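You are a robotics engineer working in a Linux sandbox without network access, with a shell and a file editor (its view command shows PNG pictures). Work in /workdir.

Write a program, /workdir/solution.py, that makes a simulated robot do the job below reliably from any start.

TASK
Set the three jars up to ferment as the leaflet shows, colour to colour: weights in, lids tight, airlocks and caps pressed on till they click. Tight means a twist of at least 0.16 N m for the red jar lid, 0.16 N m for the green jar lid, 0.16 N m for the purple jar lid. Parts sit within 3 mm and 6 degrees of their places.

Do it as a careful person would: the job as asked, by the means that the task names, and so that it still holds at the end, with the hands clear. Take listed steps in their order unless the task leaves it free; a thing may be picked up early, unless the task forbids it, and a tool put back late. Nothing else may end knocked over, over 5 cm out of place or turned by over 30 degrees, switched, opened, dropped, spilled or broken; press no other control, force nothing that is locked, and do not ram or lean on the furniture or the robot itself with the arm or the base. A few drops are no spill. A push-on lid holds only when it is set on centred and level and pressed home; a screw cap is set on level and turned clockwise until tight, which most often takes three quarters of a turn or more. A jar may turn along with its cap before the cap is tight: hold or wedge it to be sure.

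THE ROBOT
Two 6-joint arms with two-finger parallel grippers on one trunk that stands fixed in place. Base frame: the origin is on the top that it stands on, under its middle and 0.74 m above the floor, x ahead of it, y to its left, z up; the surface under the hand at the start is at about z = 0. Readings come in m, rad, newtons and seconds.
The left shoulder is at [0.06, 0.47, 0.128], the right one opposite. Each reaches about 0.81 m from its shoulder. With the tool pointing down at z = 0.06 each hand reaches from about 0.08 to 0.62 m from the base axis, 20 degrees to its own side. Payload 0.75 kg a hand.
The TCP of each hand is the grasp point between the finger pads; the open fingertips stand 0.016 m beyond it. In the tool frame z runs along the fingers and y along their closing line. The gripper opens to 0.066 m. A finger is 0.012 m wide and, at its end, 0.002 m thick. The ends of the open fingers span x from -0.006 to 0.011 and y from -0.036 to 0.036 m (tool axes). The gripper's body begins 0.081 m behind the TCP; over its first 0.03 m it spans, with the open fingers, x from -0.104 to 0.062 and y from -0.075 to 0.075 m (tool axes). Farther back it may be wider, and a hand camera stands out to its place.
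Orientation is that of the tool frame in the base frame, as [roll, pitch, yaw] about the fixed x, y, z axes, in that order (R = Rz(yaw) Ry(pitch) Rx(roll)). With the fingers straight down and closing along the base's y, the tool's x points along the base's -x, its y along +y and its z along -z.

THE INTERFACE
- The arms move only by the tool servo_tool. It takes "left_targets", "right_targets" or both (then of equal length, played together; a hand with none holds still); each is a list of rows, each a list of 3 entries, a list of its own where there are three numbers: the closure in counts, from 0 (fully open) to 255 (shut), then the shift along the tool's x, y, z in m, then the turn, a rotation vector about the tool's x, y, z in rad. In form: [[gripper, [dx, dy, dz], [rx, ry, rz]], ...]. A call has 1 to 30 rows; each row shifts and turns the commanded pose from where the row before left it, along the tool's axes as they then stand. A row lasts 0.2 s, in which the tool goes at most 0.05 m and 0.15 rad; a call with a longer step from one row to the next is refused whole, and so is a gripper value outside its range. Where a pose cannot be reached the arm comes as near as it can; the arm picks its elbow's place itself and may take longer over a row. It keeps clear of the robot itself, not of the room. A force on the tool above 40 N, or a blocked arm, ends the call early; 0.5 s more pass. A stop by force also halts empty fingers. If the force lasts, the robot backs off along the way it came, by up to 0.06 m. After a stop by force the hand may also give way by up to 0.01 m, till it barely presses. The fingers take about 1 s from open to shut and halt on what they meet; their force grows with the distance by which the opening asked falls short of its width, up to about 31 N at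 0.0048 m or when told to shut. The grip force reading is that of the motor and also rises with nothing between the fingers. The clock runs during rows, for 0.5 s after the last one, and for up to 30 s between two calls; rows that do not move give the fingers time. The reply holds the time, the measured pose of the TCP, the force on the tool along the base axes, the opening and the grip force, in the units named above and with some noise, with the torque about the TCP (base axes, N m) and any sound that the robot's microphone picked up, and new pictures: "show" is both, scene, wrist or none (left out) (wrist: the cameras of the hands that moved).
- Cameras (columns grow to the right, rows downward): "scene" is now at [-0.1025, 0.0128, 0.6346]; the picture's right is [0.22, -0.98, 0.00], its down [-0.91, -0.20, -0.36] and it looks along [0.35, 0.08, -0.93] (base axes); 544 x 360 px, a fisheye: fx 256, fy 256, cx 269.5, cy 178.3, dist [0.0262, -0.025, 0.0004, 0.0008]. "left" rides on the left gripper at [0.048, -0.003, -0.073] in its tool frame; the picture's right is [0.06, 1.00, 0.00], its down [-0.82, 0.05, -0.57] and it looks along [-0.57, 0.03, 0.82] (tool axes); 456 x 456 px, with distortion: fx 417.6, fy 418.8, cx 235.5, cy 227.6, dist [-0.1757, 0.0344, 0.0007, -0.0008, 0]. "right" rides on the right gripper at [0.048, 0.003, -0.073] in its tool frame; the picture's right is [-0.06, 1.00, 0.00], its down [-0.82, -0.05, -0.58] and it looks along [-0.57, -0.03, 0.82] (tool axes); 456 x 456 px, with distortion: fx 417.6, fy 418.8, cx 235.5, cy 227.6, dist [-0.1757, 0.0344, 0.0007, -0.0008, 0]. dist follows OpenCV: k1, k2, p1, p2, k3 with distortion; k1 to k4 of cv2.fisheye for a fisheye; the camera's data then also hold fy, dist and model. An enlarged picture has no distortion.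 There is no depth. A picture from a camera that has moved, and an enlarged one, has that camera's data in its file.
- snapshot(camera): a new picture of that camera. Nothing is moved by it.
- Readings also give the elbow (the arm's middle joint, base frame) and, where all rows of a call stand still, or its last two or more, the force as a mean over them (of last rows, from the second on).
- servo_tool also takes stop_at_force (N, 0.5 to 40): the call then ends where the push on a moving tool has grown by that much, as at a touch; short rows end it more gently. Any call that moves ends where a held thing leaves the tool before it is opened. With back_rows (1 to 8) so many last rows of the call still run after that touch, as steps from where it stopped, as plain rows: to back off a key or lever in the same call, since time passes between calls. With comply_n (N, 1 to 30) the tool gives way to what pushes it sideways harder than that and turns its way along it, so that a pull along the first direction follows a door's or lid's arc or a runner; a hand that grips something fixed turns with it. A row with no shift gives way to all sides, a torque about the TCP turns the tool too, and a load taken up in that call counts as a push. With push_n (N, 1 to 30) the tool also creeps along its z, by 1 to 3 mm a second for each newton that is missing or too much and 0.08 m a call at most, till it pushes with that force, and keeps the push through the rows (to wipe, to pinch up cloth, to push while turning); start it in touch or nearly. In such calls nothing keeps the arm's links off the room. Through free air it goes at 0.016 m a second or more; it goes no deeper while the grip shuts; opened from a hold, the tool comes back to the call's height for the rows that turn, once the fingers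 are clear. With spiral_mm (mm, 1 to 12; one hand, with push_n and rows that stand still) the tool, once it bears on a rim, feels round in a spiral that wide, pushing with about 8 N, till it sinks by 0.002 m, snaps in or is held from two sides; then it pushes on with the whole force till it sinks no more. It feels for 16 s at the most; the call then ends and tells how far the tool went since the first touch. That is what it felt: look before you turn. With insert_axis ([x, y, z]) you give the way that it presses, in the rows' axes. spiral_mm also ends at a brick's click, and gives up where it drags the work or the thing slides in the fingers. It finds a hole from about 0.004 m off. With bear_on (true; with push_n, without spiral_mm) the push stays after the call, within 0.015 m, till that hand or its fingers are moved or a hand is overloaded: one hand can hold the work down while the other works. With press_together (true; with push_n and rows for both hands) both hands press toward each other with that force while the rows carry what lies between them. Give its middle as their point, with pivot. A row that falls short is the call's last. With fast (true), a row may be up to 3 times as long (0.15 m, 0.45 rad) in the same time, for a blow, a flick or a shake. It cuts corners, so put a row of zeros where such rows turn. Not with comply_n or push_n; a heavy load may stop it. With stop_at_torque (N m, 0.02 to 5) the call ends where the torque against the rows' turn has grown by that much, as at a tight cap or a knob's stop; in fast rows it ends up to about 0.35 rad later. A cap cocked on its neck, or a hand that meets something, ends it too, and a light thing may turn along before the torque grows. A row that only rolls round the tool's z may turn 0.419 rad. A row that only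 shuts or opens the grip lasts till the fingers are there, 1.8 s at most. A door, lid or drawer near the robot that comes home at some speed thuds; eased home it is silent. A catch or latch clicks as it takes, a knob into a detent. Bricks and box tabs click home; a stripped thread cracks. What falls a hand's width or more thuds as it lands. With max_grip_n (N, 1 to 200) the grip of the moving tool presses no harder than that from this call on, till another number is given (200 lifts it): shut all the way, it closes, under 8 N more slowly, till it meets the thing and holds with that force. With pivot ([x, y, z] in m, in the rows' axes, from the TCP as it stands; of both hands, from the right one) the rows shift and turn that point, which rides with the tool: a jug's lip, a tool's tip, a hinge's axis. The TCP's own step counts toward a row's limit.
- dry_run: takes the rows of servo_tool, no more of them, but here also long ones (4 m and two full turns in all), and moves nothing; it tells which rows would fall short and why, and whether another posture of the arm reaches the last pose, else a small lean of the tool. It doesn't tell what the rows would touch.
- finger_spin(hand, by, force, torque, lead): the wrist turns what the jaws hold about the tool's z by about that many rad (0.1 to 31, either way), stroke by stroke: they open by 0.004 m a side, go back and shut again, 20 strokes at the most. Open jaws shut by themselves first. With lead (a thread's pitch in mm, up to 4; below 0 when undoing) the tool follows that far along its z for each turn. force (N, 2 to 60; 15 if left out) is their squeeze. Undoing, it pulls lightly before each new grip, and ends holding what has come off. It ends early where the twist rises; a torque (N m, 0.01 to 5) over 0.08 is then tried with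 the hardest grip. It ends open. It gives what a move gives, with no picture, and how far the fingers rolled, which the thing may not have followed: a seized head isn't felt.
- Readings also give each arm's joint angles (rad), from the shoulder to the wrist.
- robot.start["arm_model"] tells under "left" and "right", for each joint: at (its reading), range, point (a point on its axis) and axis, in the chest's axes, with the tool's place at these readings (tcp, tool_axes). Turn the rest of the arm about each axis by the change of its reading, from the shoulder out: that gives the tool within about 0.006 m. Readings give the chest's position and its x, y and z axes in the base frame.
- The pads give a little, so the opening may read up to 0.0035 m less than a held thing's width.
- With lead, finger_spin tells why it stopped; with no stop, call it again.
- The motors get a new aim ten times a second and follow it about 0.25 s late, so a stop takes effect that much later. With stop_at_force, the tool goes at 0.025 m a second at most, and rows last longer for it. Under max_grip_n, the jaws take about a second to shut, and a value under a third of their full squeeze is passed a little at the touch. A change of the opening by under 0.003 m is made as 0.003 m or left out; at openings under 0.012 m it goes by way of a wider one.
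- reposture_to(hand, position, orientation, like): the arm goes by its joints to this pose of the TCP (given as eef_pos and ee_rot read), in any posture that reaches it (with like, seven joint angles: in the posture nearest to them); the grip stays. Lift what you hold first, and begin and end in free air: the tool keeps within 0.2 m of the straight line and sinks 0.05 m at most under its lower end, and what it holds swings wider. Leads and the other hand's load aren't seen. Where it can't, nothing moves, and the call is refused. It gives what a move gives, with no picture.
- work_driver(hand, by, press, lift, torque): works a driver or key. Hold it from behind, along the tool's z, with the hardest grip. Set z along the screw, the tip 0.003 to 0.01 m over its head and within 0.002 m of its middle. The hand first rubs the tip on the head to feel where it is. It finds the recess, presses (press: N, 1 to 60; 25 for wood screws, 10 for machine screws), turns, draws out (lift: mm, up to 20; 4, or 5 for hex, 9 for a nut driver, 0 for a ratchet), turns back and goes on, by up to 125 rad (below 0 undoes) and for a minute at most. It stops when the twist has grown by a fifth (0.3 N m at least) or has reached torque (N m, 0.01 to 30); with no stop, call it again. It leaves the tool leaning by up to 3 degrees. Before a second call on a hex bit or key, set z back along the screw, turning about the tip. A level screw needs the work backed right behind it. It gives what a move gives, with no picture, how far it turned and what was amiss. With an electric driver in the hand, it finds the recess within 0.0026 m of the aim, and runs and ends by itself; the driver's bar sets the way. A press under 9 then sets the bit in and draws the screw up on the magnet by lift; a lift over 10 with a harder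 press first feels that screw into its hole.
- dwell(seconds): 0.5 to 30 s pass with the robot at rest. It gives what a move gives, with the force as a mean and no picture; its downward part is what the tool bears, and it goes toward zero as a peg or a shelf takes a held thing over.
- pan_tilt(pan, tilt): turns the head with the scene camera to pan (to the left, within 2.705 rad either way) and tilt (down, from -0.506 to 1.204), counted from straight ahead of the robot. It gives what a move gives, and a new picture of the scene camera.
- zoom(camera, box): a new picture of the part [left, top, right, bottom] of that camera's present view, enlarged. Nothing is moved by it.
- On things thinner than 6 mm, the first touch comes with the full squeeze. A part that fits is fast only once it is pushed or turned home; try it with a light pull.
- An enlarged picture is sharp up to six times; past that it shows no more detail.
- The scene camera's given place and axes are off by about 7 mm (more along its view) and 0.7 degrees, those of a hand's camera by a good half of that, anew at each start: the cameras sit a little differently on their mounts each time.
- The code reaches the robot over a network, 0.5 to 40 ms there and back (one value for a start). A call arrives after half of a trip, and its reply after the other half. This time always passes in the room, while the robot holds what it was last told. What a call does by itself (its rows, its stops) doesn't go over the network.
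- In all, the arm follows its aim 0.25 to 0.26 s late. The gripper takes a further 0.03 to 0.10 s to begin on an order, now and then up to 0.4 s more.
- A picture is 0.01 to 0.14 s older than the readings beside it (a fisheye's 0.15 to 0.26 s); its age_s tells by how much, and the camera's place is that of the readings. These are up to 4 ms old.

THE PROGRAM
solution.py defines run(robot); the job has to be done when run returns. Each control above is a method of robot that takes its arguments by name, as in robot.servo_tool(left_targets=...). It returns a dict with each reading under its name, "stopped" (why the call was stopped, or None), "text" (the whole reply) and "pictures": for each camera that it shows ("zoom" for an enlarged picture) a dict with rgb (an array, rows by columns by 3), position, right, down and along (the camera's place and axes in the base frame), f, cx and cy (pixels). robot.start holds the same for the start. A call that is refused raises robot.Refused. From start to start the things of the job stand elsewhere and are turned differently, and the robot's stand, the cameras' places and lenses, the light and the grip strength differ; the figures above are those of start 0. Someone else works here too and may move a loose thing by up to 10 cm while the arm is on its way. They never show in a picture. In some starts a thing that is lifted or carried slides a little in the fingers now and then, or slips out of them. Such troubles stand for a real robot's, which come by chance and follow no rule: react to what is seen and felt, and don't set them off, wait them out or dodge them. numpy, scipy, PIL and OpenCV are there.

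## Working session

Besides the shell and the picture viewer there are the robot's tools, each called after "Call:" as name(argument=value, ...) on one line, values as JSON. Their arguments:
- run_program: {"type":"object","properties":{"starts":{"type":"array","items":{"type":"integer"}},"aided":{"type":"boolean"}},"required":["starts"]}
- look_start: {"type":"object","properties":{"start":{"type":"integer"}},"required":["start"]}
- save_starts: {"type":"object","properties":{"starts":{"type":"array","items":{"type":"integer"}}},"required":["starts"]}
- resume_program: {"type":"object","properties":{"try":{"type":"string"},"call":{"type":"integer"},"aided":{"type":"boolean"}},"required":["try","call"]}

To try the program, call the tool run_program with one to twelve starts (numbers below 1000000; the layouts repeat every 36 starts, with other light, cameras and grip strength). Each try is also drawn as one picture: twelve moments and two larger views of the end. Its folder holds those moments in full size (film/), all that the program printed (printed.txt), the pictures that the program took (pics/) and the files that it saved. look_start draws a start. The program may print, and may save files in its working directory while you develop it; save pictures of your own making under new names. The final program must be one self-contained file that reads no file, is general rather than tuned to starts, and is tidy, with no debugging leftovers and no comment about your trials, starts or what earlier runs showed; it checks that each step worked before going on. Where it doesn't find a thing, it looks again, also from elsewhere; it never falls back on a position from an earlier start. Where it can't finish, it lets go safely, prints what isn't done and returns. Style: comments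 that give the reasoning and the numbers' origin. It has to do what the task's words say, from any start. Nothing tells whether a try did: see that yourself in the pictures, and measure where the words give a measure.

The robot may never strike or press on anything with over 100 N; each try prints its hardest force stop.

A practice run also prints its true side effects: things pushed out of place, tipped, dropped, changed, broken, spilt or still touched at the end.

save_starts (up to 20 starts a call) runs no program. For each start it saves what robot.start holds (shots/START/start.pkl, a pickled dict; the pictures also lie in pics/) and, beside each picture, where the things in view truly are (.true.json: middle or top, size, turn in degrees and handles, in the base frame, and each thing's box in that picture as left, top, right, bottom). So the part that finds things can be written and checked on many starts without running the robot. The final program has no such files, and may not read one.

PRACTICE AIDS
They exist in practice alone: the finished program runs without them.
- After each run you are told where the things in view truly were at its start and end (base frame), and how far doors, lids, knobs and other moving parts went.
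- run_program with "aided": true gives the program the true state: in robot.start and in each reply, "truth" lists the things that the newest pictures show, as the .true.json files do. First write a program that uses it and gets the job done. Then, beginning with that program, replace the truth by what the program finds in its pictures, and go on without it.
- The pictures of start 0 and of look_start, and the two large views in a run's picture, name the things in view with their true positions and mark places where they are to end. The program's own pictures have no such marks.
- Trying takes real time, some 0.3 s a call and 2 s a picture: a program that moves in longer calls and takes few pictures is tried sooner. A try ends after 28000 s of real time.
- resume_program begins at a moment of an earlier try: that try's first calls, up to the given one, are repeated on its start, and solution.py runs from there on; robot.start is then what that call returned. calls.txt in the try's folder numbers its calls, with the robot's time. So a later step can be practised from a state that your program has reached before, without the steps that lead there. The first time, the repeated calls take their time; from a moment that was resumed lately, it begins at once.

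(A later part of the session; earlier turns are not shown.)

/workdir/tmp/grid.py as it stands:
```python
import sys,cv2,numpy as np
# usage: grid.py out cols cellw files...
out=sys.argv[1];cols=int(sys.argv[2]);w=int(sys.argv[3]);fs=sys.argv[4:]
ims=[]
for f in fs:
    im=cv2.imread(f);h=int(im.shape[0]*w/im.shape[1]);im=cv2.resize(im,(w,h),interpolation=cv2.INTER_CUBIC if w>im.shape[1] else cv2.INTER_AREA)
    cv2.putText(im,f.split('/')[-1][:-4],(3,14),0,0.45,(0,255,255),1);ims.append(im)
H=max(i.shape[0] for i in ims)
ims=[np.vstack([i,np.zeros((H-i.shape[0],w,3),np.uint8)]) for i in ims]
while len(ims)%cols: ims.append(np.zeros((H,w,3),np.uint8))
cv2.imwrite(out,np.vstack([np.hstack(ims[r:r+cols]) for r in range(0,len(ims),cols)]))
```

Call:
run_program(starts=[6])

```text
start 6: the program ran to its end; ended at 44 s after 56 calls; force stops 0; side effects: none; picture: runs/008_start6/film.png
truly, at the start (base frame, m): jar of peppers middle [0.427, 0.52, 0.055], turned -122.0 degrees; glass weight middle [0.17, 0.165, 0.012], turned 157.0 degrees; jar of pickles middle [0.231, 0.52, 0.055], turned -173.0 degrees; glass weight middle [0.258, 0.248, 0.012], turned 31.0 degrees; jar of beets middle [0.471, 0.17, 0.055], turned 109.0 degrees; glass weight middle [0.051, 0.281, 0.012], turned 101.0 degrees; red jar lid middle [0.149, -0.251, 0.011], turned -27.0 degrees; red airlock middle [0.218, 0.034, 0.016], turned 60.0 degrees; red airlock cap middle [0.248, -0.29, 0.007], turned -91.0 degrees; green jar lid middle [0.313, -0.098, 0.011], turned 89.0 degrees; green airlock middle [0.209, -0.344, 0.016], turned 21.0 degrees; green airlock cap middle [0.513, -0.218, 0.007], turned 3.0 degrees; purple jar lid middle [0.121, -0.028, 0.011], turned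 133.0 degrees; purple airlock middle [0.467, -0.331, 0.016], turned 95.0 degrees; purple airlock cap middle [0.232, 0.088, 0.007], turned 66.0 degrees; airlock block middle [0.397, -0.247, 0.011], turned -78.0 degrees
truly, at the end (base frame, m): jar of peppers middle [0.427, 0.52, 0.055], turned -122.0 degrees; glass weight middle [0.17, 0.165, 0.012], turned 157.0 degrees; jar of pickles middle [0.231, 0.52, 0.055], turned -173.0 degrees; glass weight middle [0.258, 0.248, 0.012], turned 31.0 degrees; jar of beets middle [0.471, 0.17, 0.055], turned 109.0 degrees; glass weight middle [0.051, 0.281, 0.012], turned 101.0 degrees; red jar lid middle [0.149, -0.251, 0.011], turned -27.0 degrees; red airlock middle [0.218, 0.034, 0.016], turned 60.0 degrees; red airlock cap middle [0.248, -0.29, 0.007], turned -91.0 degrees; green jar lid middle [0.313, -0.098, 0.011], turned 89.0 degrees; green airlock middle [0.209, -0.344, 0.016], turned 21.0 degrees; green airlock cap middle [0.513, -0.218, 0.007], turned 3.0 degrees; purple jar lid middle [0.121, -0.028, 0.011], turned 133.0 degrees; purple airlock middle [0.467, -0.331, 0.016], turned 95.0 degrees; purple airlock cap middle [0.232, 0.088, 0.007], turned 66.0 degrees; airlock block middle [0.397, -0.247, 0.011], turned -78.0 degrees
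.1 None
step 2 1 t 30.5 p [ 0.3955 -0.268   0.2174] err mm [-0.0383  1.4069  1.2183] rot err deg [-0.5152 -0.2873  0.0039] F [7.7, 4.7, 7.4] 0.0659 0.1 None
step 2 1 t 31.2 p [ 0.3953 -0.2689  0.2151] err mm [-0.2283  0.5086 -0.0817] rot err deg [-0.63   -0.1156  0.0057] F [8.3, 5.8, 7.5] 0.0659 0.0 None
step 2 1 t 31.9 p [ 0.3959 -0.2686  0.2144] err mm [0.3817 0.8102 0.2182] rot err deg [-0.5152 -0.2873  0.0039] F [6.7, 4.5, 6.7] 0.0659 0.1 None
step 2 -1 t 32.6 p [ 0.3959 -0.2687  0.2142] err mm [ 0.3717  0.7086 -0.9817] rot err deg [-0.5152 -0.2873  0.0039] F [5.2, 4.6, 4.8] 0.0659 0.0 None
step 2 -1 t 33.3 p [ 0.3958 -0.2687  0.2141] err mm [ 0.2617  0.7069 -2.0817] rot err deg [-0.5152 -0.2873  0.0039] F [3.4, 2.0, 2.1] 0.0659 0.1 None
step 2 -1 t 34.0 p [ 0.3957 -0.2689  0.2141] err mm [ 0.1517  0.5053 -3.0816] rot err deg [-0.63   -0.1729  0.0054] F [0.9, 0.2, -1.1] 0.0659 0.0 None
step 2 -1 t 34.8 p [ 0.3949 -0.2693  0.2143] err mm [-0.6583  0.1037 -3.8816] rot err deg [-0.7449  0.0557  0.0651] F [-5.8, -2.0, -5.7] 0.0659 0.1 None
step 2 -1 t 35.5 p [ 0.3945 -0.2694  0.2153] err mm [-1.0683  0.0021 -3.8815] rot err deg [-0.8023  0.1129  0.0661] F [-9.7, -4.8, -9.5] 0.0659 0.1 None
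step 2 -1 t 36.2 p [ 0.3947 -0.2694  0.2156] err mm [-0.8783  0.0005 -4.5815] rot err deg [-0.745   0.113   0.0655] F [-9.5, -4.1, -7.9] 0.0659 0.0 None
grip 0 t 36.9 p [ 0.3948 -0.2694  0.2158] err mm [-0.7783  0.0005 -4.3815] rot err deg [-0.745   0.113   0.0655] F [-8.6, -4.1, -7.6] 0.0659 0.0 None
grip 64 t 37.8 p [ 0.3946 -0.2697  0.2176] err mm [-0.9783 -0.2995 -2.5815] rot err deg [-0.6879  0.2281  0.0083] F [-6.5, -4.0, -4.7] 0.049 0.2 None
grip 128 t 38.7 p [ 0.3949 -0.27    0.2178] err mm [-0.6783 -0.5995 -2.3815] rot err deg [-0.6877  0.1135  0.0076] F [-4.4, -3.4, -2.5] 0.033 0.0 None
grip 192 t 39.7 p [ 0.3948 -0.2693  0.2178] err mm [-0.7783  0.1005 -2.3815] rot err deg [-0.5158  0.1138  0.0057] F [1.9, 1.7, 2.0] 0.016 0.1 None
grip 255 t 40.6 p [ 0.3947 -0.2696  0.218 ] err mm [-0.8783 -0.1995 -2.1815] rot err deg [-0.5733  0.2283  0.0069] F [-9.3, -5.2, -6.4] 0.0 25.9 None
open t 42.5 p [ 0.3949 -0.2697  0.2181] err mm [-0.6783 -0.2995 -2.0815] rot err deg [-0.7452  0.228   0.0089] F [-2.2, -2.5, -2.1] 0.0656 0.1 None
right hand would fall short: row 1 (row 1: the arm is stretched; short by 0.289 m and 0.0 rad; no clear posture reaches the last pose from here)
{'stopped': None, 'text': 'every row is in reach', 'every row is in reach': '', 'pictures': {}}
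```

```bash
cd /workdir; cut -c1-175 runs/008_start6/printed.txt | head -64; python3 tmp/grid.py tmp/g.png 4 420 runs/008_start6/pics/00[1-9]*.png runs/008_start6/pics/01*.png
```

```text
zero t 0.8 p [ 0.3959 -0.4694  0.2204] err mm [ 0.   0.  -0.1] rot err deg [0. 0. 0.] F [5.9, 0.2, 5.0] 0.0659 0.1 None
zero t 1.5 p [ 0.3959 -0.4694  0.2203] err mm [ 0.   0.  -0.2] rot err deg [0. 0. 0.] F [4.6, -0.5, 4.4] 0.0659 0.1 None
zero t 2.2 p [ 0.3958 -0.4694  0.2203] err mm [-0.1  0.  -0.2] rot err deg [0. 0. 0.] F [5.6, -0.6, 3.3] 0.0659 0.0 None
clock: 2.2
left_eef_pos: [0.4015, 0.3523, 0.2247]
left_ee_rot: [3.133, -0.007, 3.138]
left_contact_force: [1.1, -0.5, 0.6]
left_mean force: [2.05, 0.48, 1.65]
left_wrist_torque: [-0.02, 0.19, -0.04]
left_width: 0.0659
left_finger_force: 0.1
left_joint angles: [0.335, 0.012, 0.0, 1.567, -0.005, 1.573, 0.332]
left_elbow: [0.1199, 0.449, 0.4271]
right_eef_pos: [0.3958, -0.4694, 0.2203]
right_ee_rot: [-3.14, -0.01, -3.14]
right_contact_force: [5.6, -0.6, 3.3]
right_mean force: [4.67, -0.25, 4.05]
right_wrist_torque: [0.08, 0.39, -0.01]
right_width: 0.0659
right_finger_force: 0.0
right_joint angles: [0.002, -0.07, 0.0, 1.679, -0.002, 1.545, 0.0]
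right_elbow: [0.098, -0.47, 0.431]
right joints allow a turn about the tool's z of: [2.967, -2.967]
chest position: [-0.0, 0.0001, 0.1281]
chest axes: [[1.0, 0.0, 0.0], [0.0, 1.0, 0.0], [0.0, 0.0, 1.0]]
head pan, tilt: [0.398, 1.136]
y+0.2 t 4.7 p [ 0.3927 -0.2711  0.2208] err mm [-2.8783 -1.6995  0.6185] rot err deg [-0.4002 -0.3448  0.1174] F [-13.3, -8.4, -8.9] 0.0659 0.1 None
zero t 5.4 p [ 0.3929 -0.2703  0.2206] err mm [-2.6783 -0.8995  0.4185] rot err deg [-0.4002 -0.3448  0.1174] F [-13.0, -8.6, -7.7] 0.0659 0.0 None
zero t 6.1 p [ 0.3929 -0.2702  0.2207] err mm [-2.6783 -0.7995  0.5185] rot err deg [-0.4002 -0.3448  0.1174] F [-12.0, -7.8, -7.0] 0.0659 0.0 None
down .05 t 7.6 p [ 0.3947 -0.2693  0.1758] err mm [-0.3784  0.1809  5.616 ] rot err deg [-0.1125 -0.8024  0.1149] F [2.7, 1.9, 6.2] 0.0659 0.0 None
zero t 8.3 p [ 0.3945 -0.2694  0.1753] err mm [-0.5784  0.0809  5.116 ] rot err deg [-0.1125 -0.8024  0.1149] F [2.1, 1.1, 6.9] 0.0659 0.0 None
up .05 t 9.8 p [ 0.3942 -0.2694  0.2151] err mm [-1.3783  0.0005 -5.0815] rot err deg [-0.6878  0.1128  0.1222] F [-9.6, -4.7, -7.8] 0.0659 0.0 None
zero t 10.6 p [ 0.3944 -0.2693  0.2156] err mm [-1.1783  0.1005 -4.5815] rot err deg [-0.6878  0.1128  0.1222] F [-8.2, -4.9, -8.8] 0.0659 0.1 None
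step 0 1 t 11.3 p [ 0.3947 -0.2694  0.2158] err mm [ 0.1217  0.0021 -4.3915] rot err deg [-0.6878  0.1128  0.1222] F [-5.9, -4.8, -5.3] 0.0659 0.2 None
step 0 1 t 12.0 p [ 0.3947 -0.2694  0.2159] err mm [ 1.1216  0.0037 -4.3015] rot err deg [-0.6878  0.1128  0.1222] F [-0.7, -1.2, -2.5] 0.0659 0.1 None
step 0 1 t 12.7 p [ 0.3944 -0.2692  0.216 ] err mm [ 1.8216  0.2053 -4.2115] rot err deg [-0.6878  0.1128  0.1222] F [-0.5, -0.8, -3.6] 0.0659 0.0 None
step 0 1 t 13.4 p [ 0.3943 -0.2692  0.216 ] err mm [ 2.7215  0.2069 -4.2215] rot err deg [-0.6878  0.1128  0.1222] F [6.4, 3.4, 0.6] 0.0659 0.1 None
step 0 1 t 14.1 p [ 0.3939 -0.2685  0.2158] err mm [ 3.3215  0.9085 -4.4315] rot err deg [-0.6877  0.1135  0.0076] F [11.0, 6.1, 3.8] 0.0659 0.0 None
step 0 1 t 14.8 p [ 0.3935 -0.2681  0.2157] err mm [ 3.9214  1.3101 -4.5415] rot err deg [-0.6877  0.1135  0.0076] F [12.4, 6.1, 4.2] 0.0659 0.1 None
step 0 -1 t 15.5 p [ 0.3934 -0.2682  0.2158] err mm [ 2.8215  1.2085 -4.4315] rot err deg [-0.6879  0.2281  0.0083] F [7.0, 6.2, 2.1] 0.0659 0.1 None
step 0 -1 t 16.2 p [ 0.3934 -0.2682  0.2158] err mm [ 1.8215  1.2069 -4.4215] rot err deg [-0.6879  0.2281  0.0083] F [3.6, 1.9, -1.2] 0.0659 0.1 None
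step 0 -1 t 17.0 p [ 0.3937 -0.2687  0.2159] err mm [ 1.1216  0.7053 -4.3115] rot err deg [-0.6879  0.2281  0.0083] F [-0.8, 0.5, -3.7] 0.0659 0.1 None
step 0 -1 t 17.7 p [ 0.3938 -0.2691  0.216 ] err mm [ 0.2216  0.3037 -4.2015] rot err deg [-0.6877  0.1135  0.0076] F [-0.1, 0.6, -3.0] 0.0659 0.1 None
step 0 -1 t 18.4 p [ 0.3943 -0.2699  0.216 ] err mm [-0.2783 -0.4979 -4.1915] rot err deg [-0.6877  0.1135  0.0076] F [-6.7, -3.4, -7.5] 0.0659 0.2 None
step 0 -1 t 19.1 p [ 0.3945 -0.2696  0.2169] err mm [-1.0783 -0.1995 -3.2815] rot err deg [-0.6875 -0.0011  0.0069] F [-10.1, -4.8, -8.1] 0.0659 0.1 None
step 1 1 t 19.8 p [ 0.3948 -0.2695  0.2178] err mm [-0.7767 -1.0995 -2.3799] rot err deg [-0.6301 -0.0583  0.006 ] F [-11.3, -6.5, -9.3] 0.0659 0.1 None
step 1 1 t 20.5 p [ 0.3951 -0.2694  0.2183] err mm [-0.4751 -1.9995 -1.8783] rot err deg [-0.6301 -0.0583  0.006 ] F [-11.1, -7.7, -8.9] 0.0659 0.1 None
step 1 1 t 21.2 p [ 0.3949 -0.2683  0.2185] err mm [-0.6735 -1.8995 -1.6767] rot err deg [-0.6298 -0.1735  0.1199] F [-5.8, -4.0, -3.6] 0.0659 0.1 None
step 1 1 t 21.9 p [ 0.3946 -0.2676  0.2188] err mm [-0.9719 -2.1995 -1.3751] rot err deg [-0.63   -0.1729  0.0054] F [-10.7, -7.6, -8.7] 0.0659 0.0 None
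step 1 1 t 22.7 p [ 0.3945 -0.2669  0.219 ] err mm [-1.0702 -2.4995 -1.1735] rot err deg [-0.5154 -0.1727  0.0044] F [-12.1, -8.4, -8.3] 0.0659 0.2 None
step 1 1 t 23.4 p [ 0.3945 -0.2656  0.2197] err mm [-1.0686 -2.1995 -0.4719] rot err deg [-0.5152 -0.2873  0.0039] F [-13.1, -9.6, -9.4] 0.0659 0.0 None
step 1 -1 t 24.1 p [ 0.3943 -0.2651  0.2198] err mm [-1.2702 -0.6995 -0.3735] rot err deg [-0.515  -0.4019  0.0034] F [-11.5, -8.2, -7.8] 0.0659 0.0 None
step 1 -1 t 24.8 p [ 0.394  -0.2649  0.22  ] err mm [-1.5719  0.5005 -0.1751] rot err deg [-0.4004 -0.4017  0.0026] F [-12.5, -6.7, -7.9] 0.0659 0.0 None
step 1 -1 t 25.5 p [ 0.3944 -0.2654  0.22  ] err mm [-1.1735  1.0005 -0.1767] rot err deg [-0.4004 -0.4017  0.0026] F [-3.4, -1.5, 0.2] 0.0659 0.0 None
step 1 -1 t 26.2 p [ 0.3949 -0.2658  0.22  ] err mm [-0.6751  1.6005 -0.1783] rot err deg [-0.4004 -0.4017  0.0026] F [-3.3, -0.9, -0.1] 0.0659 0.1 None
step 1 -1 t 26.9 p [ 0.3953 -0.2666  0.2198] err mm [-0.2767  1.8005 -0.3799] rot err deg [-0.4004 -0.4017  0.0026] F [-1.4, 0.4, -0.6] 0.0659 0.0 None
step 1 -1 t 27.6 p [ 0.3958 -0.2674  0.22  ] err mm [ 0.2217  2.0005 -0.1815] rot err deg [-0.515  -0.4019  0.0034] F [2.7, 2.2, 2.8] 0.0659 0.0 None
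step 2 1 t 28.4 p [ 0.3958 -0.2679  0.2196] err mm [0.2317 1.5021 0.4185] rot err deg [-0.5152 -0.2873  0.0039] F [7.3, 6.2, 6.2] 0.0659 0.0 None
step 2 1 t 29.1 p [ 0.3955 -0.2681  0.218 ] err mm [-0.0583  1.3037 -0.1816] rot err deg [-0.63   -0.1729  0.0054] F [7.2, 5.0, 7.2] 0.0659 0.2 None
step 2 1 t 29.8 p [ 0.3956 -0.268   0.2178] err mm [0.0517 1.4053 0.6184] rot err deg [-0.5154 -0.1727  0.0044] F [5.3, 3.0, 5.5] 0.0659 0.1 None
step 2 1 t 30.5 p [ 0.3955 -0.268   0.2174] err mm [-0.0383  1.4069  1.2183] rot err deg [-0.5152 -0.2873  0.0039] F [7.7, 4.7, 7.4] 0.0659 0.1 None
step 2 1 t 31.2 p [ 0.3953 -0.2689  0.2151] err mm [-0.2283  0.5086 -0.0817] rot err deg [-0.63   -0.1156  0.0057] F [8.3, 5.8, 7.5] 0.0659 0.0 None
step 2 1 t 31.9 p [ 0.3959 -0.2686  0.2144] err mm [0.3817 0.8102 0.2182] rot err deg [-0.5152 -0.2873  0.0039] F [6.7, 4.5, 6.7] 0.0659 0.1 None
step 2 -1 t 32.6 p [ 0.3959 -0.2687  0.2142] err mm [ 0.3717  0.7086 -0.9817] rot err deg [-0.5152 -0.2873  0.0039] F [5.2, 4.6, 4.8] 0.0659 0.0 None[ WARN:0@0.012] global loadsave.cpp:275 findDecoder imread_('runs/008_start6/pics/00[1-9]*.png'): can't open/read file: check file path/integrity
Traceback (most recent call last):
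  File "/workdir/tmp/grid.py", line 6, in <module>
    im=cv2.imread(f);h=int(im.shape[0]*w/im.shape[1]);im=cv2.resize(im,(w,h),interpolation=cv2.INTER_CUBIC if w>im.shape[1] else cv2.INTER_AREA)
                           ^^^^^^^^
AttributeError: 'NoneType' object has no attribute 'shape'
```

View /workdir/tmp/g.png

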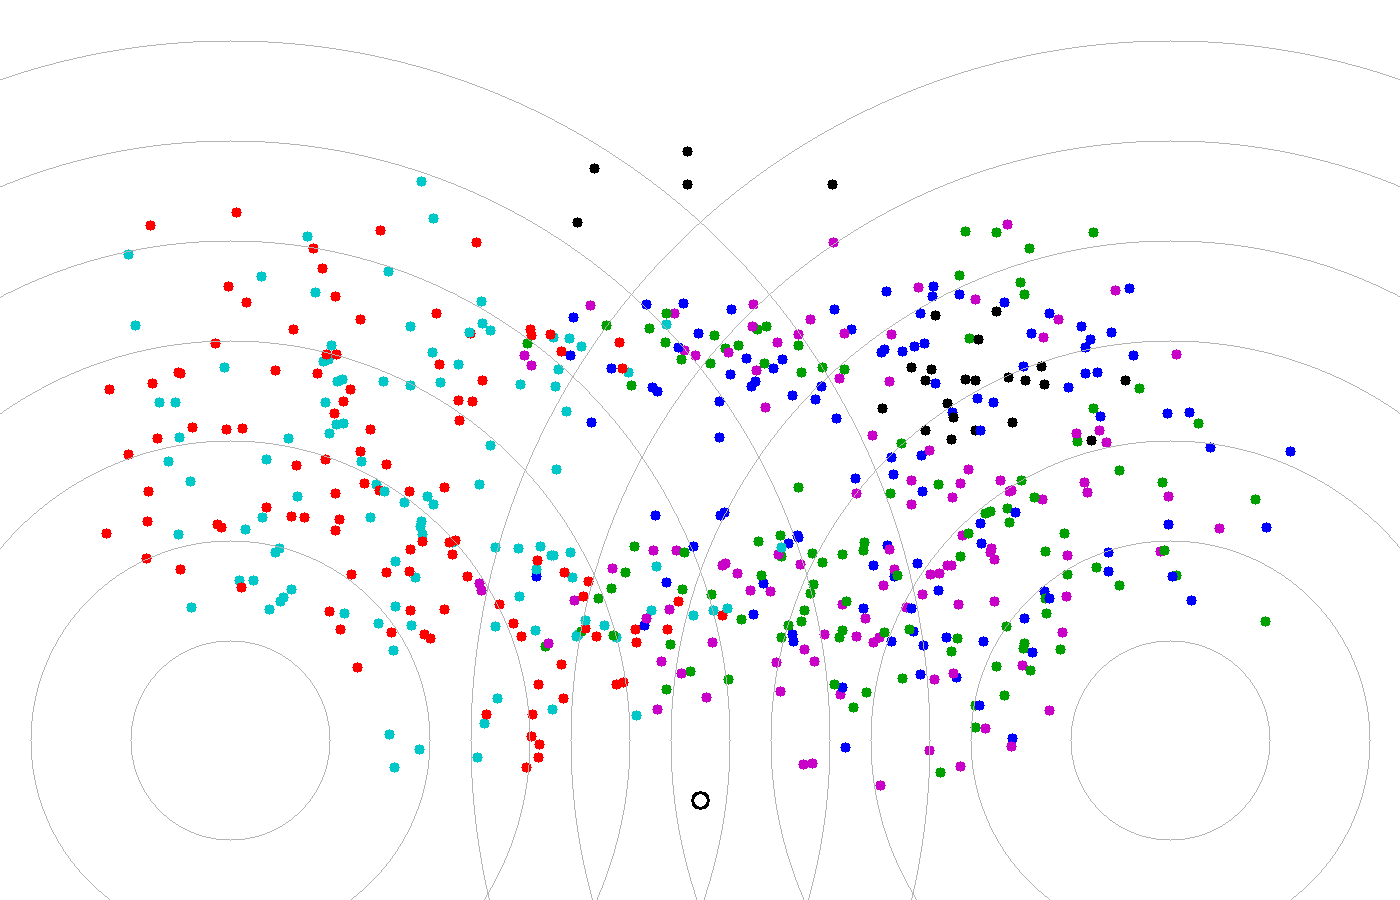

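```bash
cd /workdir; ls runs/008_start6/pics/*.png; python3 tmp/grid.py tmp/g.png 3 520 $(ls runs/008_start6/pics/*.png | tail -7 | grep -v scene)
```

```text
runs/008_start6/pics/000_left.png
runs/008_start6/pics/000_right.png
runs/008_start6/pics/000_scene.png
runs/008_start6/pics/053_right.png
runs/008_start6/pics/054_right.png
runs/008_start6/pics/055_right.png
runs/008_start6/pics/057_right.png
runs/008_start6/pics/058_right.png
runs/008_start6/pics/062_scene.png
runs/008_start6/pics/063_zoom.png
```

View /workdir/tmp/g.png

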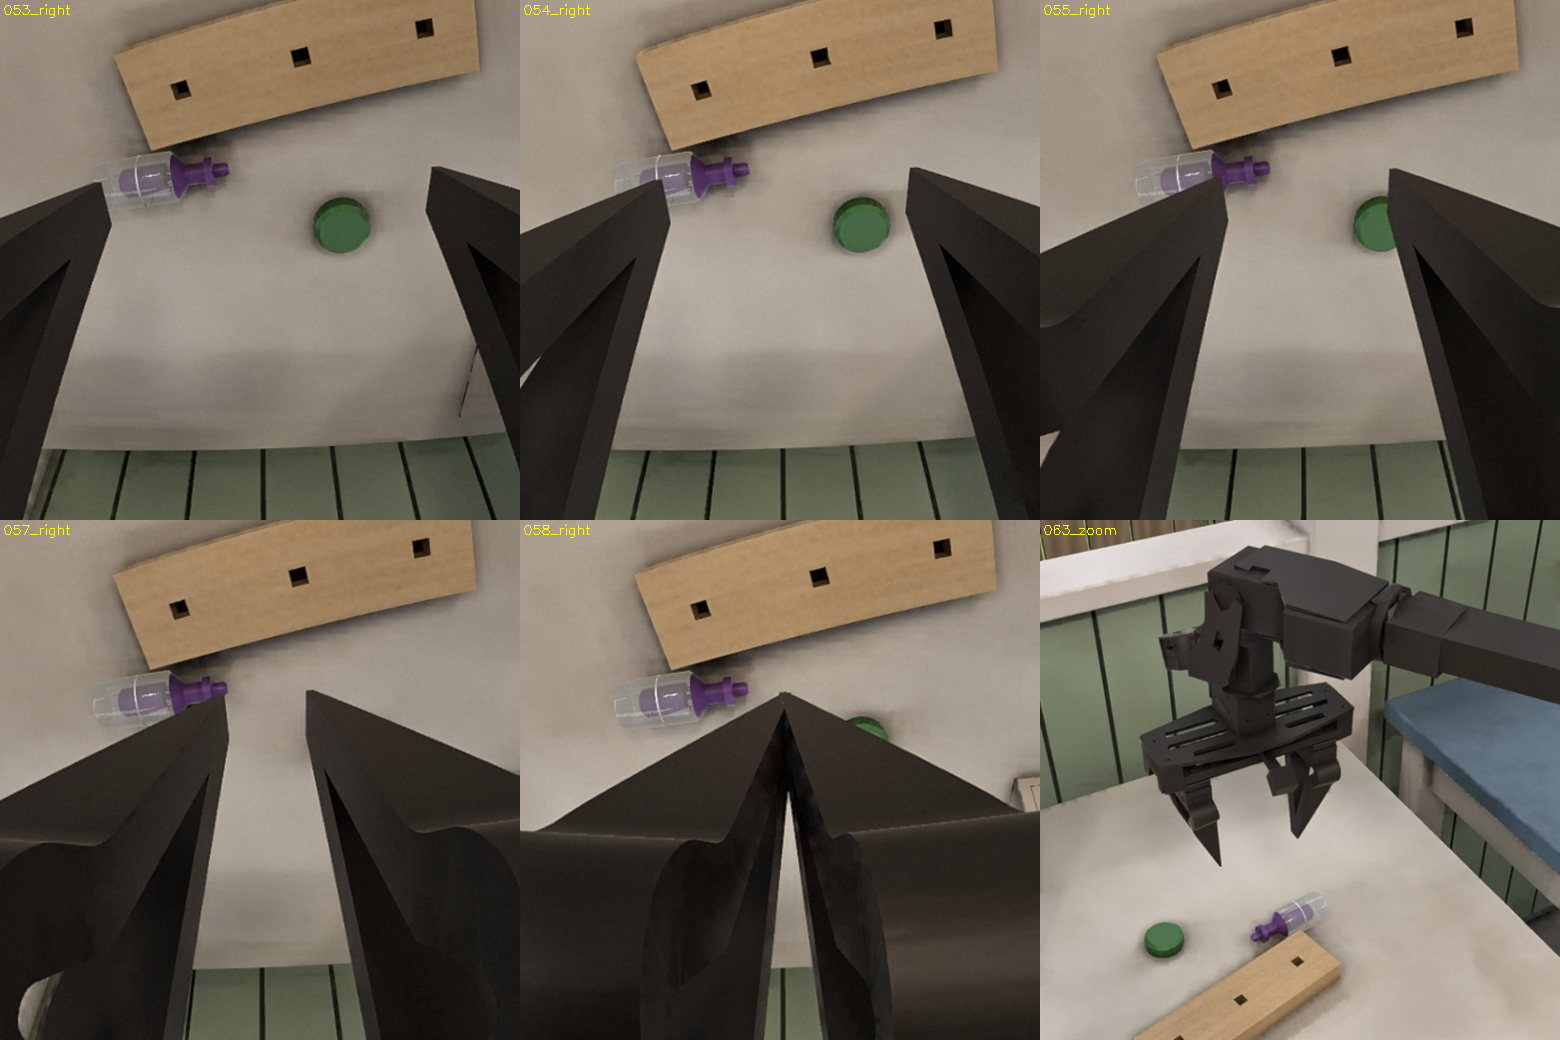

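```bash
cd /workdir
cat > src/kin.py <<'E'
import numpy as np, cv2
from scipy.spatial.transform import Rotation as Rot
def unit(v):
    v=np.asarray(v,float); return v/np.linalg.norm(v)
def rx(a): c,s=np.cos(a),np.sin(a); return np.array([[1,0,0],[0,c,-s],[0,s,c]])
def ry(a): c,s=np.cos(a),np.sin(a); return np.array([[c,0,s],[0,1,0],[-s,0,c]])
def rz(a): c,s=np.cos(a),np.sin(a); return np.array([[c,-s,0],[s,c,0],[0,0,1]])
def rexp(w): return cv2.Rodrigues(np.asarray(w,float))[0]
def rlog(R): return Rot.from_matrix(R).as_rotvec()
def wrap(a): return (a+np.pi)%(2*np.pi)-np.pi
SH={'left':np.array([0.06,0.47,0.128]),'right':np.array([0.06,-0.47,0.128])}
L1,A1,L2,L3=0.30585,0.19595,0.3,0.1997
def fk(h,q,full=False):
    Z=rz(q[0]); e=SH[h]+Z@ry(q[1]+A1)[:,2]*L1
    F=Z@ry(q[1]+q[2]); w=e+F[:,2]*L2
    G=F@rz(q[3]); R=G@ry(q[4])@rz(q[5]); p=w+R[:,2]*L3
    if not full: return p,R
    ax=np.array([[0,0,1],Z[:,1],Z[:,1],F[:,2],G[:,1],R[:,2]]); pt=np.array([SH[h],SH[h],e,w,w,w])
    return p,R,np.vstack([np.cross(ax,p-pt).T,ax.T])
def ik(h,p,R):
    w=p-R[:,2]*L3-SH[h]; az=np.arctan2(w[1],w[0]); r=np.hypot(w[0],w[1]); d=np.linalg.norm(w)
    if d>L1+L2: return None
    a=np.arctan2(r,w[2])-np.arccos((L1**2+d*d-L2**2)/(2*L1*d))
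    b=np.arctan2(r-L1*np.sin(a),w[2]-L1*np.cos(a))
    W=(rz(az)@ry(b)).T@R
    return np.array([az,a-A1,b-a+A1,np.arctan2(W[1,2],W[0,2]),np.arccos(W[2,2]),np.arctan2(W[2,1],-W[2,0])])
def pose(r,h): return np.array(r[h+'_eef_pos']),Rot.from_euler('xyz',r[h+'_ee_rot']).as_matrix()
def joints(r,h):
    q=np.array(r[h+'_joint angles'])[[0,1,3,4,5,6]]
    return q*[-1,1,1,-1,1,-1] if h=='left' else q
def down(yaw=0,tilt=0,tdir=0):
    return rz(tdir)@ry(-tilt)@rz(yaw-tdir)@ry(np.pi)
E
cat > src/devarm.py <<'E'
import pickle
np.set_printoptions(precision=4,suppress=True,linewidth=170)
class A:
    def __init__(s,robot,h,log):
        s.robot,s.h,s.log=robot,h,log; s.p,s.R=pose(robot.start,h); s.g=0; s.r=robot.start
    def rows(s,poses):
        out=[]
        for p,R in poses:
            out.append([int(s.g),list(map(float,s.R.T@(p-s.p))),list(map(float,rlog(s.R.T@R)))]); s.p,s.R=p,R
        return out
    def go(s,p,R,step=0.03,hold=0,tag='',**kw):
        q0,q1=ik(s.h,s.p,s.R),ik(s.h,np.array(p,float),R)
        n=1
        while True:
            P=[fk(s.h,q0+(q1-q0)*t) for t in np.linspace(0,1,n+1)]
            if all(np.linalg.norm(a[0]-b[0])<=step and np.linalg.norm(rlog(a[1].T@b[1]))<0.14 for a,b in zip(P,P[1:])): break
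            n+=1
        rows=s.rows(P[1:]+[P[-1]]*hold)
        while rows:
            s.r=s.robot.servo_tool(**{s.h+'_targets':rows[:30]},**(kw if len(rows)<=30 else {})); rows=rows[30:]
        s.log.append(dict(h=s.h,cp=s.p,cR=s.R,r=s.r,tag=tag))
        return s.r
E
cat > tmp/exp.py <<'E'
def run(robot):
    log=[]
    L,Rr=A(robot,'left',log),A(robot,'right',log)
    rng=np.random.default_rng(0)
    L.go(L.p+[0,0,0.06],L.R); Rr.go(Rr.p+[0,0,0.06],Rr.R)
    L.go([0.33,0.47,0.28],down()); Rr.go([0.33,-0.47,0.28],down())
    r=robot.pan_tilt(pan=0,tilt=1.1); log.append(dict(r=r,tag='scene'))
    for b in ([60,40,210,190],[200,40,350,190],[340,40,490,190],[60,150,210,300],[200,150,350,300],[340,150,490,300],[215,110,335,190]):
        log.append(dict(r=robot.zoom(camera='scene',box=b),tag='zoom'))
    for a,c,park in ((L,np.array([0.33,0.08,0.18]),[0.33,0.47,0.28]),(Rr,np.array([0.3,-0.05,0.18]),[0.33,-0.47,0.28])):
        a.go(c+[0,0,0.05],down())
        for i in range(60):
            sc=[0.03,0.01,0.003][i%3]
            base=c if i%3==0 else a.p
            a.go(base+rng.normal(size=3)*sc*0.6,down(rng.normal()*sc*5) if i%3==0 else a.R,tag='fr',hold=2*(i//30),step=0.015)
        a.go(c+[0,0,0.05],down());a.go(park,down())
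    pickle.dump(log,open('log.pkl','wb'))
    import os; print(os.getcwd())
E
cat src/kin.py src/devarm.py tmp/exp.py > solution.py; python3 - <<'E'
exec(open('/workdir/src/kin.py').read())
import pickle
for s in (0,6,9):
    d=pickle.load(open(f'/workdir/shots/{s}/start.pkl','rb'))
    for h in SH:
        q=np.array(d['arm_model'][h]['at'])[[0,1,3,4,5,6]]*([-1,1,1,-1,1,-1] if h=='left' else 1)
        p,R=fk(h,q);p2,R2=pose(d,h);print((p-p2)*1000,rlog(R.T@R2),np.abs(ik(h,p,R)-q).max())
E
```

```text
[ 0.00353365 -0.02641741 -0.0305698 ] [ 0.00022222 -0.00129003 -0.00175147] 6.661338147750939e-16
[-0.15274111 -0.12701672 -0.07208002] [-0.00077001 -0.00029456  0.00212009] 6.661338147750939e-16
[-0.10871575 -0.05132501  0.12994534] [-0.00075284 -0.00022336 -0.0008318 ] 5.551115123125783e-17
[-0.14599919 -0.15126077  0.00587948] [ 1.64589104e-05 -1.51623566e-03  1.42053062e-03] 1.3877787807814457e-17
[-0.00938648 -0.04380105  0.23216519] [-0.00028188 -0.00068463 -0.00161768] 4.440892098500626e-16
[-0.00727073 -0.19064689 -0.00950901] [ 7.08734790e-05 -1.31065590e-03  3.82639979e-04] 6.661338147750939e-16
```

Call:
run_program(starts=[0])

```text
start 0: the program ran to its end; ended at 158 s after 138 calls; force stops 0; side effects: none; picture: runs/009_start0/film.png
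truly, at the start (base frame, m): jar of peppers middle [0.309, 0.291, 0.055], turned 26.0 degrees; glass weight middle [0.252, 0.182, 0.012], turned -99.0 degrees; jar of pickles middle [0.411, 0.35, 0.055], turned -133.0 degrees; glass weight middle [0.234, 0.044, 0.012], turned -102.0 degrees; jar of beets middle [0.457, 0.485, 0.055], turned 123.0 degrees; glass weight middle [0.319, 0.51, 0.012], turned 31.0 degrees; red jar lid middle [0.105, -0.304, 0.011], turned -19.0 degrees; red airlock middle [0.451, -0.184, 0.016], turned -143.0 degrees; red airlock cap middle [0.235, -0.022, 0.007], turned -22.0 degrees; green jar lid middle [0.472, 0.051, 0.011], turned 15.0 degrees; green airlock middle [0.192, -0.163, 0.016], turned 24.0 degrees; green airlock cap middle [0.358, -0.406, 0.007], turned -166.0 degrees; purple jar lid middle [0.357, -0.201, 0.011], turned -168.0 degrees; purple airlock middle [0.414, -0.051, 0.016], turned -90.0 degrees; purple airlock cap middle [0.199, -0.294, 0.007], turned 49.0 degrees; airlock block middle [0.489, -0.296, 0.011], turned -80.0 degrees
truly, at the end (base frame, m): jar of peppers middle [0.309, 0.291, 0.055], turned 26.0 degrees; glass weight middle [0.252, 0.182, 0.012], turned -99.0 degrees; jar of pickles middle [0.411, 0.35, 0.055], turned -133.0 degrees; glass weight middle [0.234, 0.044, 0.012], turned -102.0 degrees; jar of beets middle [0.457, 0.485, 0.055], turned 123.0 degrees; glass weight middle [0.319, 0.51, 0.012], turned 31.0 degrees; red jar lid middle [0.105, -0.304, 0.011], turned -19.0 degrees; red airlock middle [0.451, -0.184, 0.016], turned -143.0 degrees; red airlock cap middle [0.235, -0.022, 0.007], turned -22.0 degrees; green jar lid middle [0.472, 0.051, 0.011], turned 15.0 degrees; green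 airlock middle [0.192, -0.163, 0.016], turned 24.0 degrees; green airlock cap middle [0.358, -0.406, 0.007], turned -166.0 degrees; purple jar lid middle [0.357, -0.201, 0.011], turned -168.0 degrees; purple airlock middle [0.414, -0.051, 0.016], turned -90.0 degrees; purple airlock cap middle [0.199, -0.294, 0.007], turned 49.0 degrees; airlock block middle [0.489, -0.296, 0.011], turned -80.0 degrees
/workdir/runs/009_start0
```

```bash
cd /workdir; cat > tmp/an1.py <<'E'
exec(open('/workdir/src/kin.py').read())
import pickle
np.set_printoptions(precision=1,suppress=True,linewidth=200)
log=pickle.load(open('runs/009_start0/log.pkl','rb'))
for h in SH:
    E=[e for e in log if e.get('h')==h and e['tag']=='fr']
    qc=np.array([ik(h,e['cp'],e['cR']) for e in E]); qm=np.array([joints(e['r'],h) for e in E])
    qm2=np.array([ik(h,*pose(e['r'],h)) for e in E])
    tau=np.array([fk(h,q,True)[2].T@np.r_[e['r'][h+'_contact_force'],e['r'][h+'_wrist_torque']] for q,e in zip(qm,E)])
    err=(qc-qm)*1000; dq=np.diff(qm,axis=0)*1000
    im=np.full((600,1500,3),255,np.uint8)
    for j in range(6):
        mv=np.abs(dq[:,j])>2.5
        e=err[1:,j]
        up=e[dq[:,j]>2.5];dn=e[dq[:,j]<-2.5]
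        k=np.polyfit(err[:,j]/1000,tau[:,j],1); res=tau[:,j]-np.polyval(k,err[:,j]/1000)
        print(h,j,'up %.1f+-%.1f dn %.1f+-%.1f  stuck range %.1f %.1f'%(up.mean(),up.std(),dn.mean(),dn.std(),e[~mv].min() if (~mv).any() else 0,e[~mv].max() if (~mv).any() else 0),'kp %.1f off %.2f res %.3f'%(k[0],k[1],res.std()))
    if h=='left':
        for i in range(1,22): print((qc[i]-qm[i-1])*1000,'|',err[i],'|',(pose(E[i]['r'],h)[0]-E[i]['cp'])*1000)
E
python3 tmp/an1.py; python3 tmp/grid.py tmp/g.png 3 544 runs/009_start0/pics/*zoom.png $(ls runs/009_start0/pics/*scene.png | tail -1)
```

```text
left 0 up 1.3+-1.6 dn -4.3+-1.8  stuck range -6.3 4.2 kp -76.7 off -0.06 res 0.249
left 1 up 9.9+-3.3 dn -27.4+-4.0  stuck range -28.0 11.8 kp 18.4 off 0.63 res 1.664
left 2 up 7.4+-8.3 dn -5.6+-8.8  stuck range -9.3 9.1 kp -235.5 off 0.40 res 3.174
left 3 up -3.0+-0.0 dn nan+-nan  stuck range -3.0 2.0 kp 9.5 off -0.01 res 0.149
left 4 up 3.0+-6.4 dn -6.7+-3.8  stuck range -10.7 7.1 kp 94.3 off -0.09 res 2.491
left 5 up 0.7+-2.5 dn -5.6+-2.6  stuck range -7.6 3.1 kp -4.2 off -0.01 res 0.026
[-2.2 -5.2 -3.6  0.  17.4 -8.9] | [-2.2 -5.2 -7.6  0.   9.4 -5.9] | [ 1.2 -0.2 -5.3]
[ -0.7   2.6 -12.3   0.    6.3  -4.4] | [-0.7  2.6 -8.3  0.   6.3 -4.4] | [-0.1  0.4 -1.5]
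[ -19.1  -21.   225.8    0.  -204.3   25.7] | [ -3.1 -19.   12.8  -2.  -11.3   1.7] | [ 2.2 -0.  -4.9]
[-21.6 -18.6  23.3  -2.  -22.1 -16.8] | [ -5.6 -17.6   9.3  -2.   -8.1  -4.8] | [ 2.8  0.9 -5.9]
[ -5.8 -22.    9.8  -2.   -4.2  -5. ] | [ -4.8 -22.    6.8  -2.   -2.2  -5. ] | [ 2.9  0.3 -8.3]
[ 59.5 -82.4  -4.9  -2.   69.9 -26.3] | [  2.5 -26.4  -8.9   0.   10.9  -5.3] | [  0.   -1.4 -14.2]
[ 12.8 -15.  -11.3   0.    1.9   5.1] | [  1.8 -15.   -9.3   0.    2.9   0.1] | [-1.1  0.5 -9.5]
[ -2.2 -16.3  -8.6   0.    3.5  -3.9] | [ -3.2 -14.3  -6.6   0.    3.5  -5.9] | [ 0.9  1.3 -9.2]
[ -72.8   27.6 -115.2    0.    70.2 -103.9] | [ -4.8  16.6 -14.2   0.    8.2  -5.9] | [1.1 3.4 3.6]
[-0.  12.8  4.7  0.  -7.  -1.1] | [ 1.  11.8  2.7  0.  -4.  -1.1] | [-0.9  0.2  6.2]
[2.2 6.5 2.1 0.  2.  0.1] | [1.2 6.5 2.1 0.  2.  0.1] | [ 0.  -0.7  3.4]
[ 24.6 -91.9  56.    0.   46.5 -12.6] | [  1.6 -21.9  -3.    2.   11.5  -3.6] | [  1.   -3.2 -10.5]
[  2.2 -11.8 -47.    2.   45.4  -3. ] | [  0.2 -11.8 -18.    2.    9.4  -3. ] | [ -0.4   0.2 -10.5]
[ 11.  -13.9 -22.9   2.   16.4   7.8] | [  2.  -13.9 -15.9   2.    9.4   3.8] | [ -1.2  -0.6 -10.4]
[ -16.6  203.5 -238.     2.    14.1    4. ] | [-2.6  4.5  5.   0.  -3.9  2. ] | [0.8 0.3 3.4]
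[-13.  -22.5  40.7   0.  -12.7  -8.4] | [ -4.  -24.5  17.7   0.  -10.7  -2.4] | [ 2.9 -0.9 -7. ]
[ -4.2 -14.    4.5   0.   -7.9  -2.7] | [ -4.2 -14.    4.5   0.   -7.9  -1.7] | [ 1.2  0.9 -5.9]
[-17.1 -21.4 -83.8   0.   87.8 158.3] | [ -5.1 -23.4  16.2   0.  -12.2   3.3] | [ 3.4 -0.4 -6.3]
[ -3.4  -3.9 -48.3   0.   32.7   5. ] | [-3.4 -5.9 14.7  0.  -9.3 -0. ] | [1.8 0.3 1.7]
[  1.9  -7.9  31.6   0.  -24.1   5.3] | [  0.9  -7.9  22.6   0.  -15.1  -1.7] | [ 0.8 -0.7  3.3]
[  48.5 -128.8  279.7    0.  -151.2   64.2] | [  0.5 -35.8  21.7   0.   -9.2   1.2] | [  2.2  -4.  -11. ]
right 0 up 1.6+-2.2 dn -3.0+-1.8  stuck range -5.1 4.2 kp -41.5 off -0.02 res 0.271
right 1 up 11.4+-5.4 dn -27.8+-2.4  stuck range -29.4 15.5 kp 62.9 off 1.43 res 1.078
right 2 up 4.8+-6.0 dn -10.6+-5.7  stuck range -13.5 9.1 kp -388.8 off -1.57 res 3.169
right 3 up 3.0+-0.0 dn 5.0+-0.0  stuck range 2.0 7.0 kp -26.6 off 0.08 res 0.149
right 4 up 3.7+-4.5 dn -3.8+-4.9  stuck range -11.1 9.7 kp 215.4 off -0.78 res 3.209
right 5 up 2.9+-3.9 dn -2.8+-3.3  stuck range -6.0 7.5 kp -3.5 off 0.00 res 0.033/workdir/tmp/an1.py:17: RuntimeWarning: Mean of empty slice.
  print(h,j,'up %.1f+-%.1f dn %.1f+-%.1f  stuck range %.1f %.1f'%(up.mean(),up.std(),dn.mean(),dn.std(),e[~mv].min() if (~mv).any() else 0,e[~mv].max() if (~mv).any() else 0),'kp %.1f off %.2f res %.3f'%(k[0],k[1],res.std()))
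numpy/_core/_methods.py:144: RuntimeWarning: invalid value encountered in scalar divide
  ret = ret.dtype.type(ret / rcount)
numpy/_core/_methods.py:222: RuntimeWarning: Degrees of freedom <= 0 for slice
  ret = _var(a, axis=axis, dtype=dtype, out=out, ddof=ddof,
numpy/_core/_methods.py:180: RuntimeWarning: invalid value encountered in divide
  arrmean = um.true_divide(arrmean, div, out=arrmean,
numpy/_core/_methods.py:214: RuntimeWarning: invalid value encountered in scalar divide
  ret = ret.dtype.type(ret / rcount)
```

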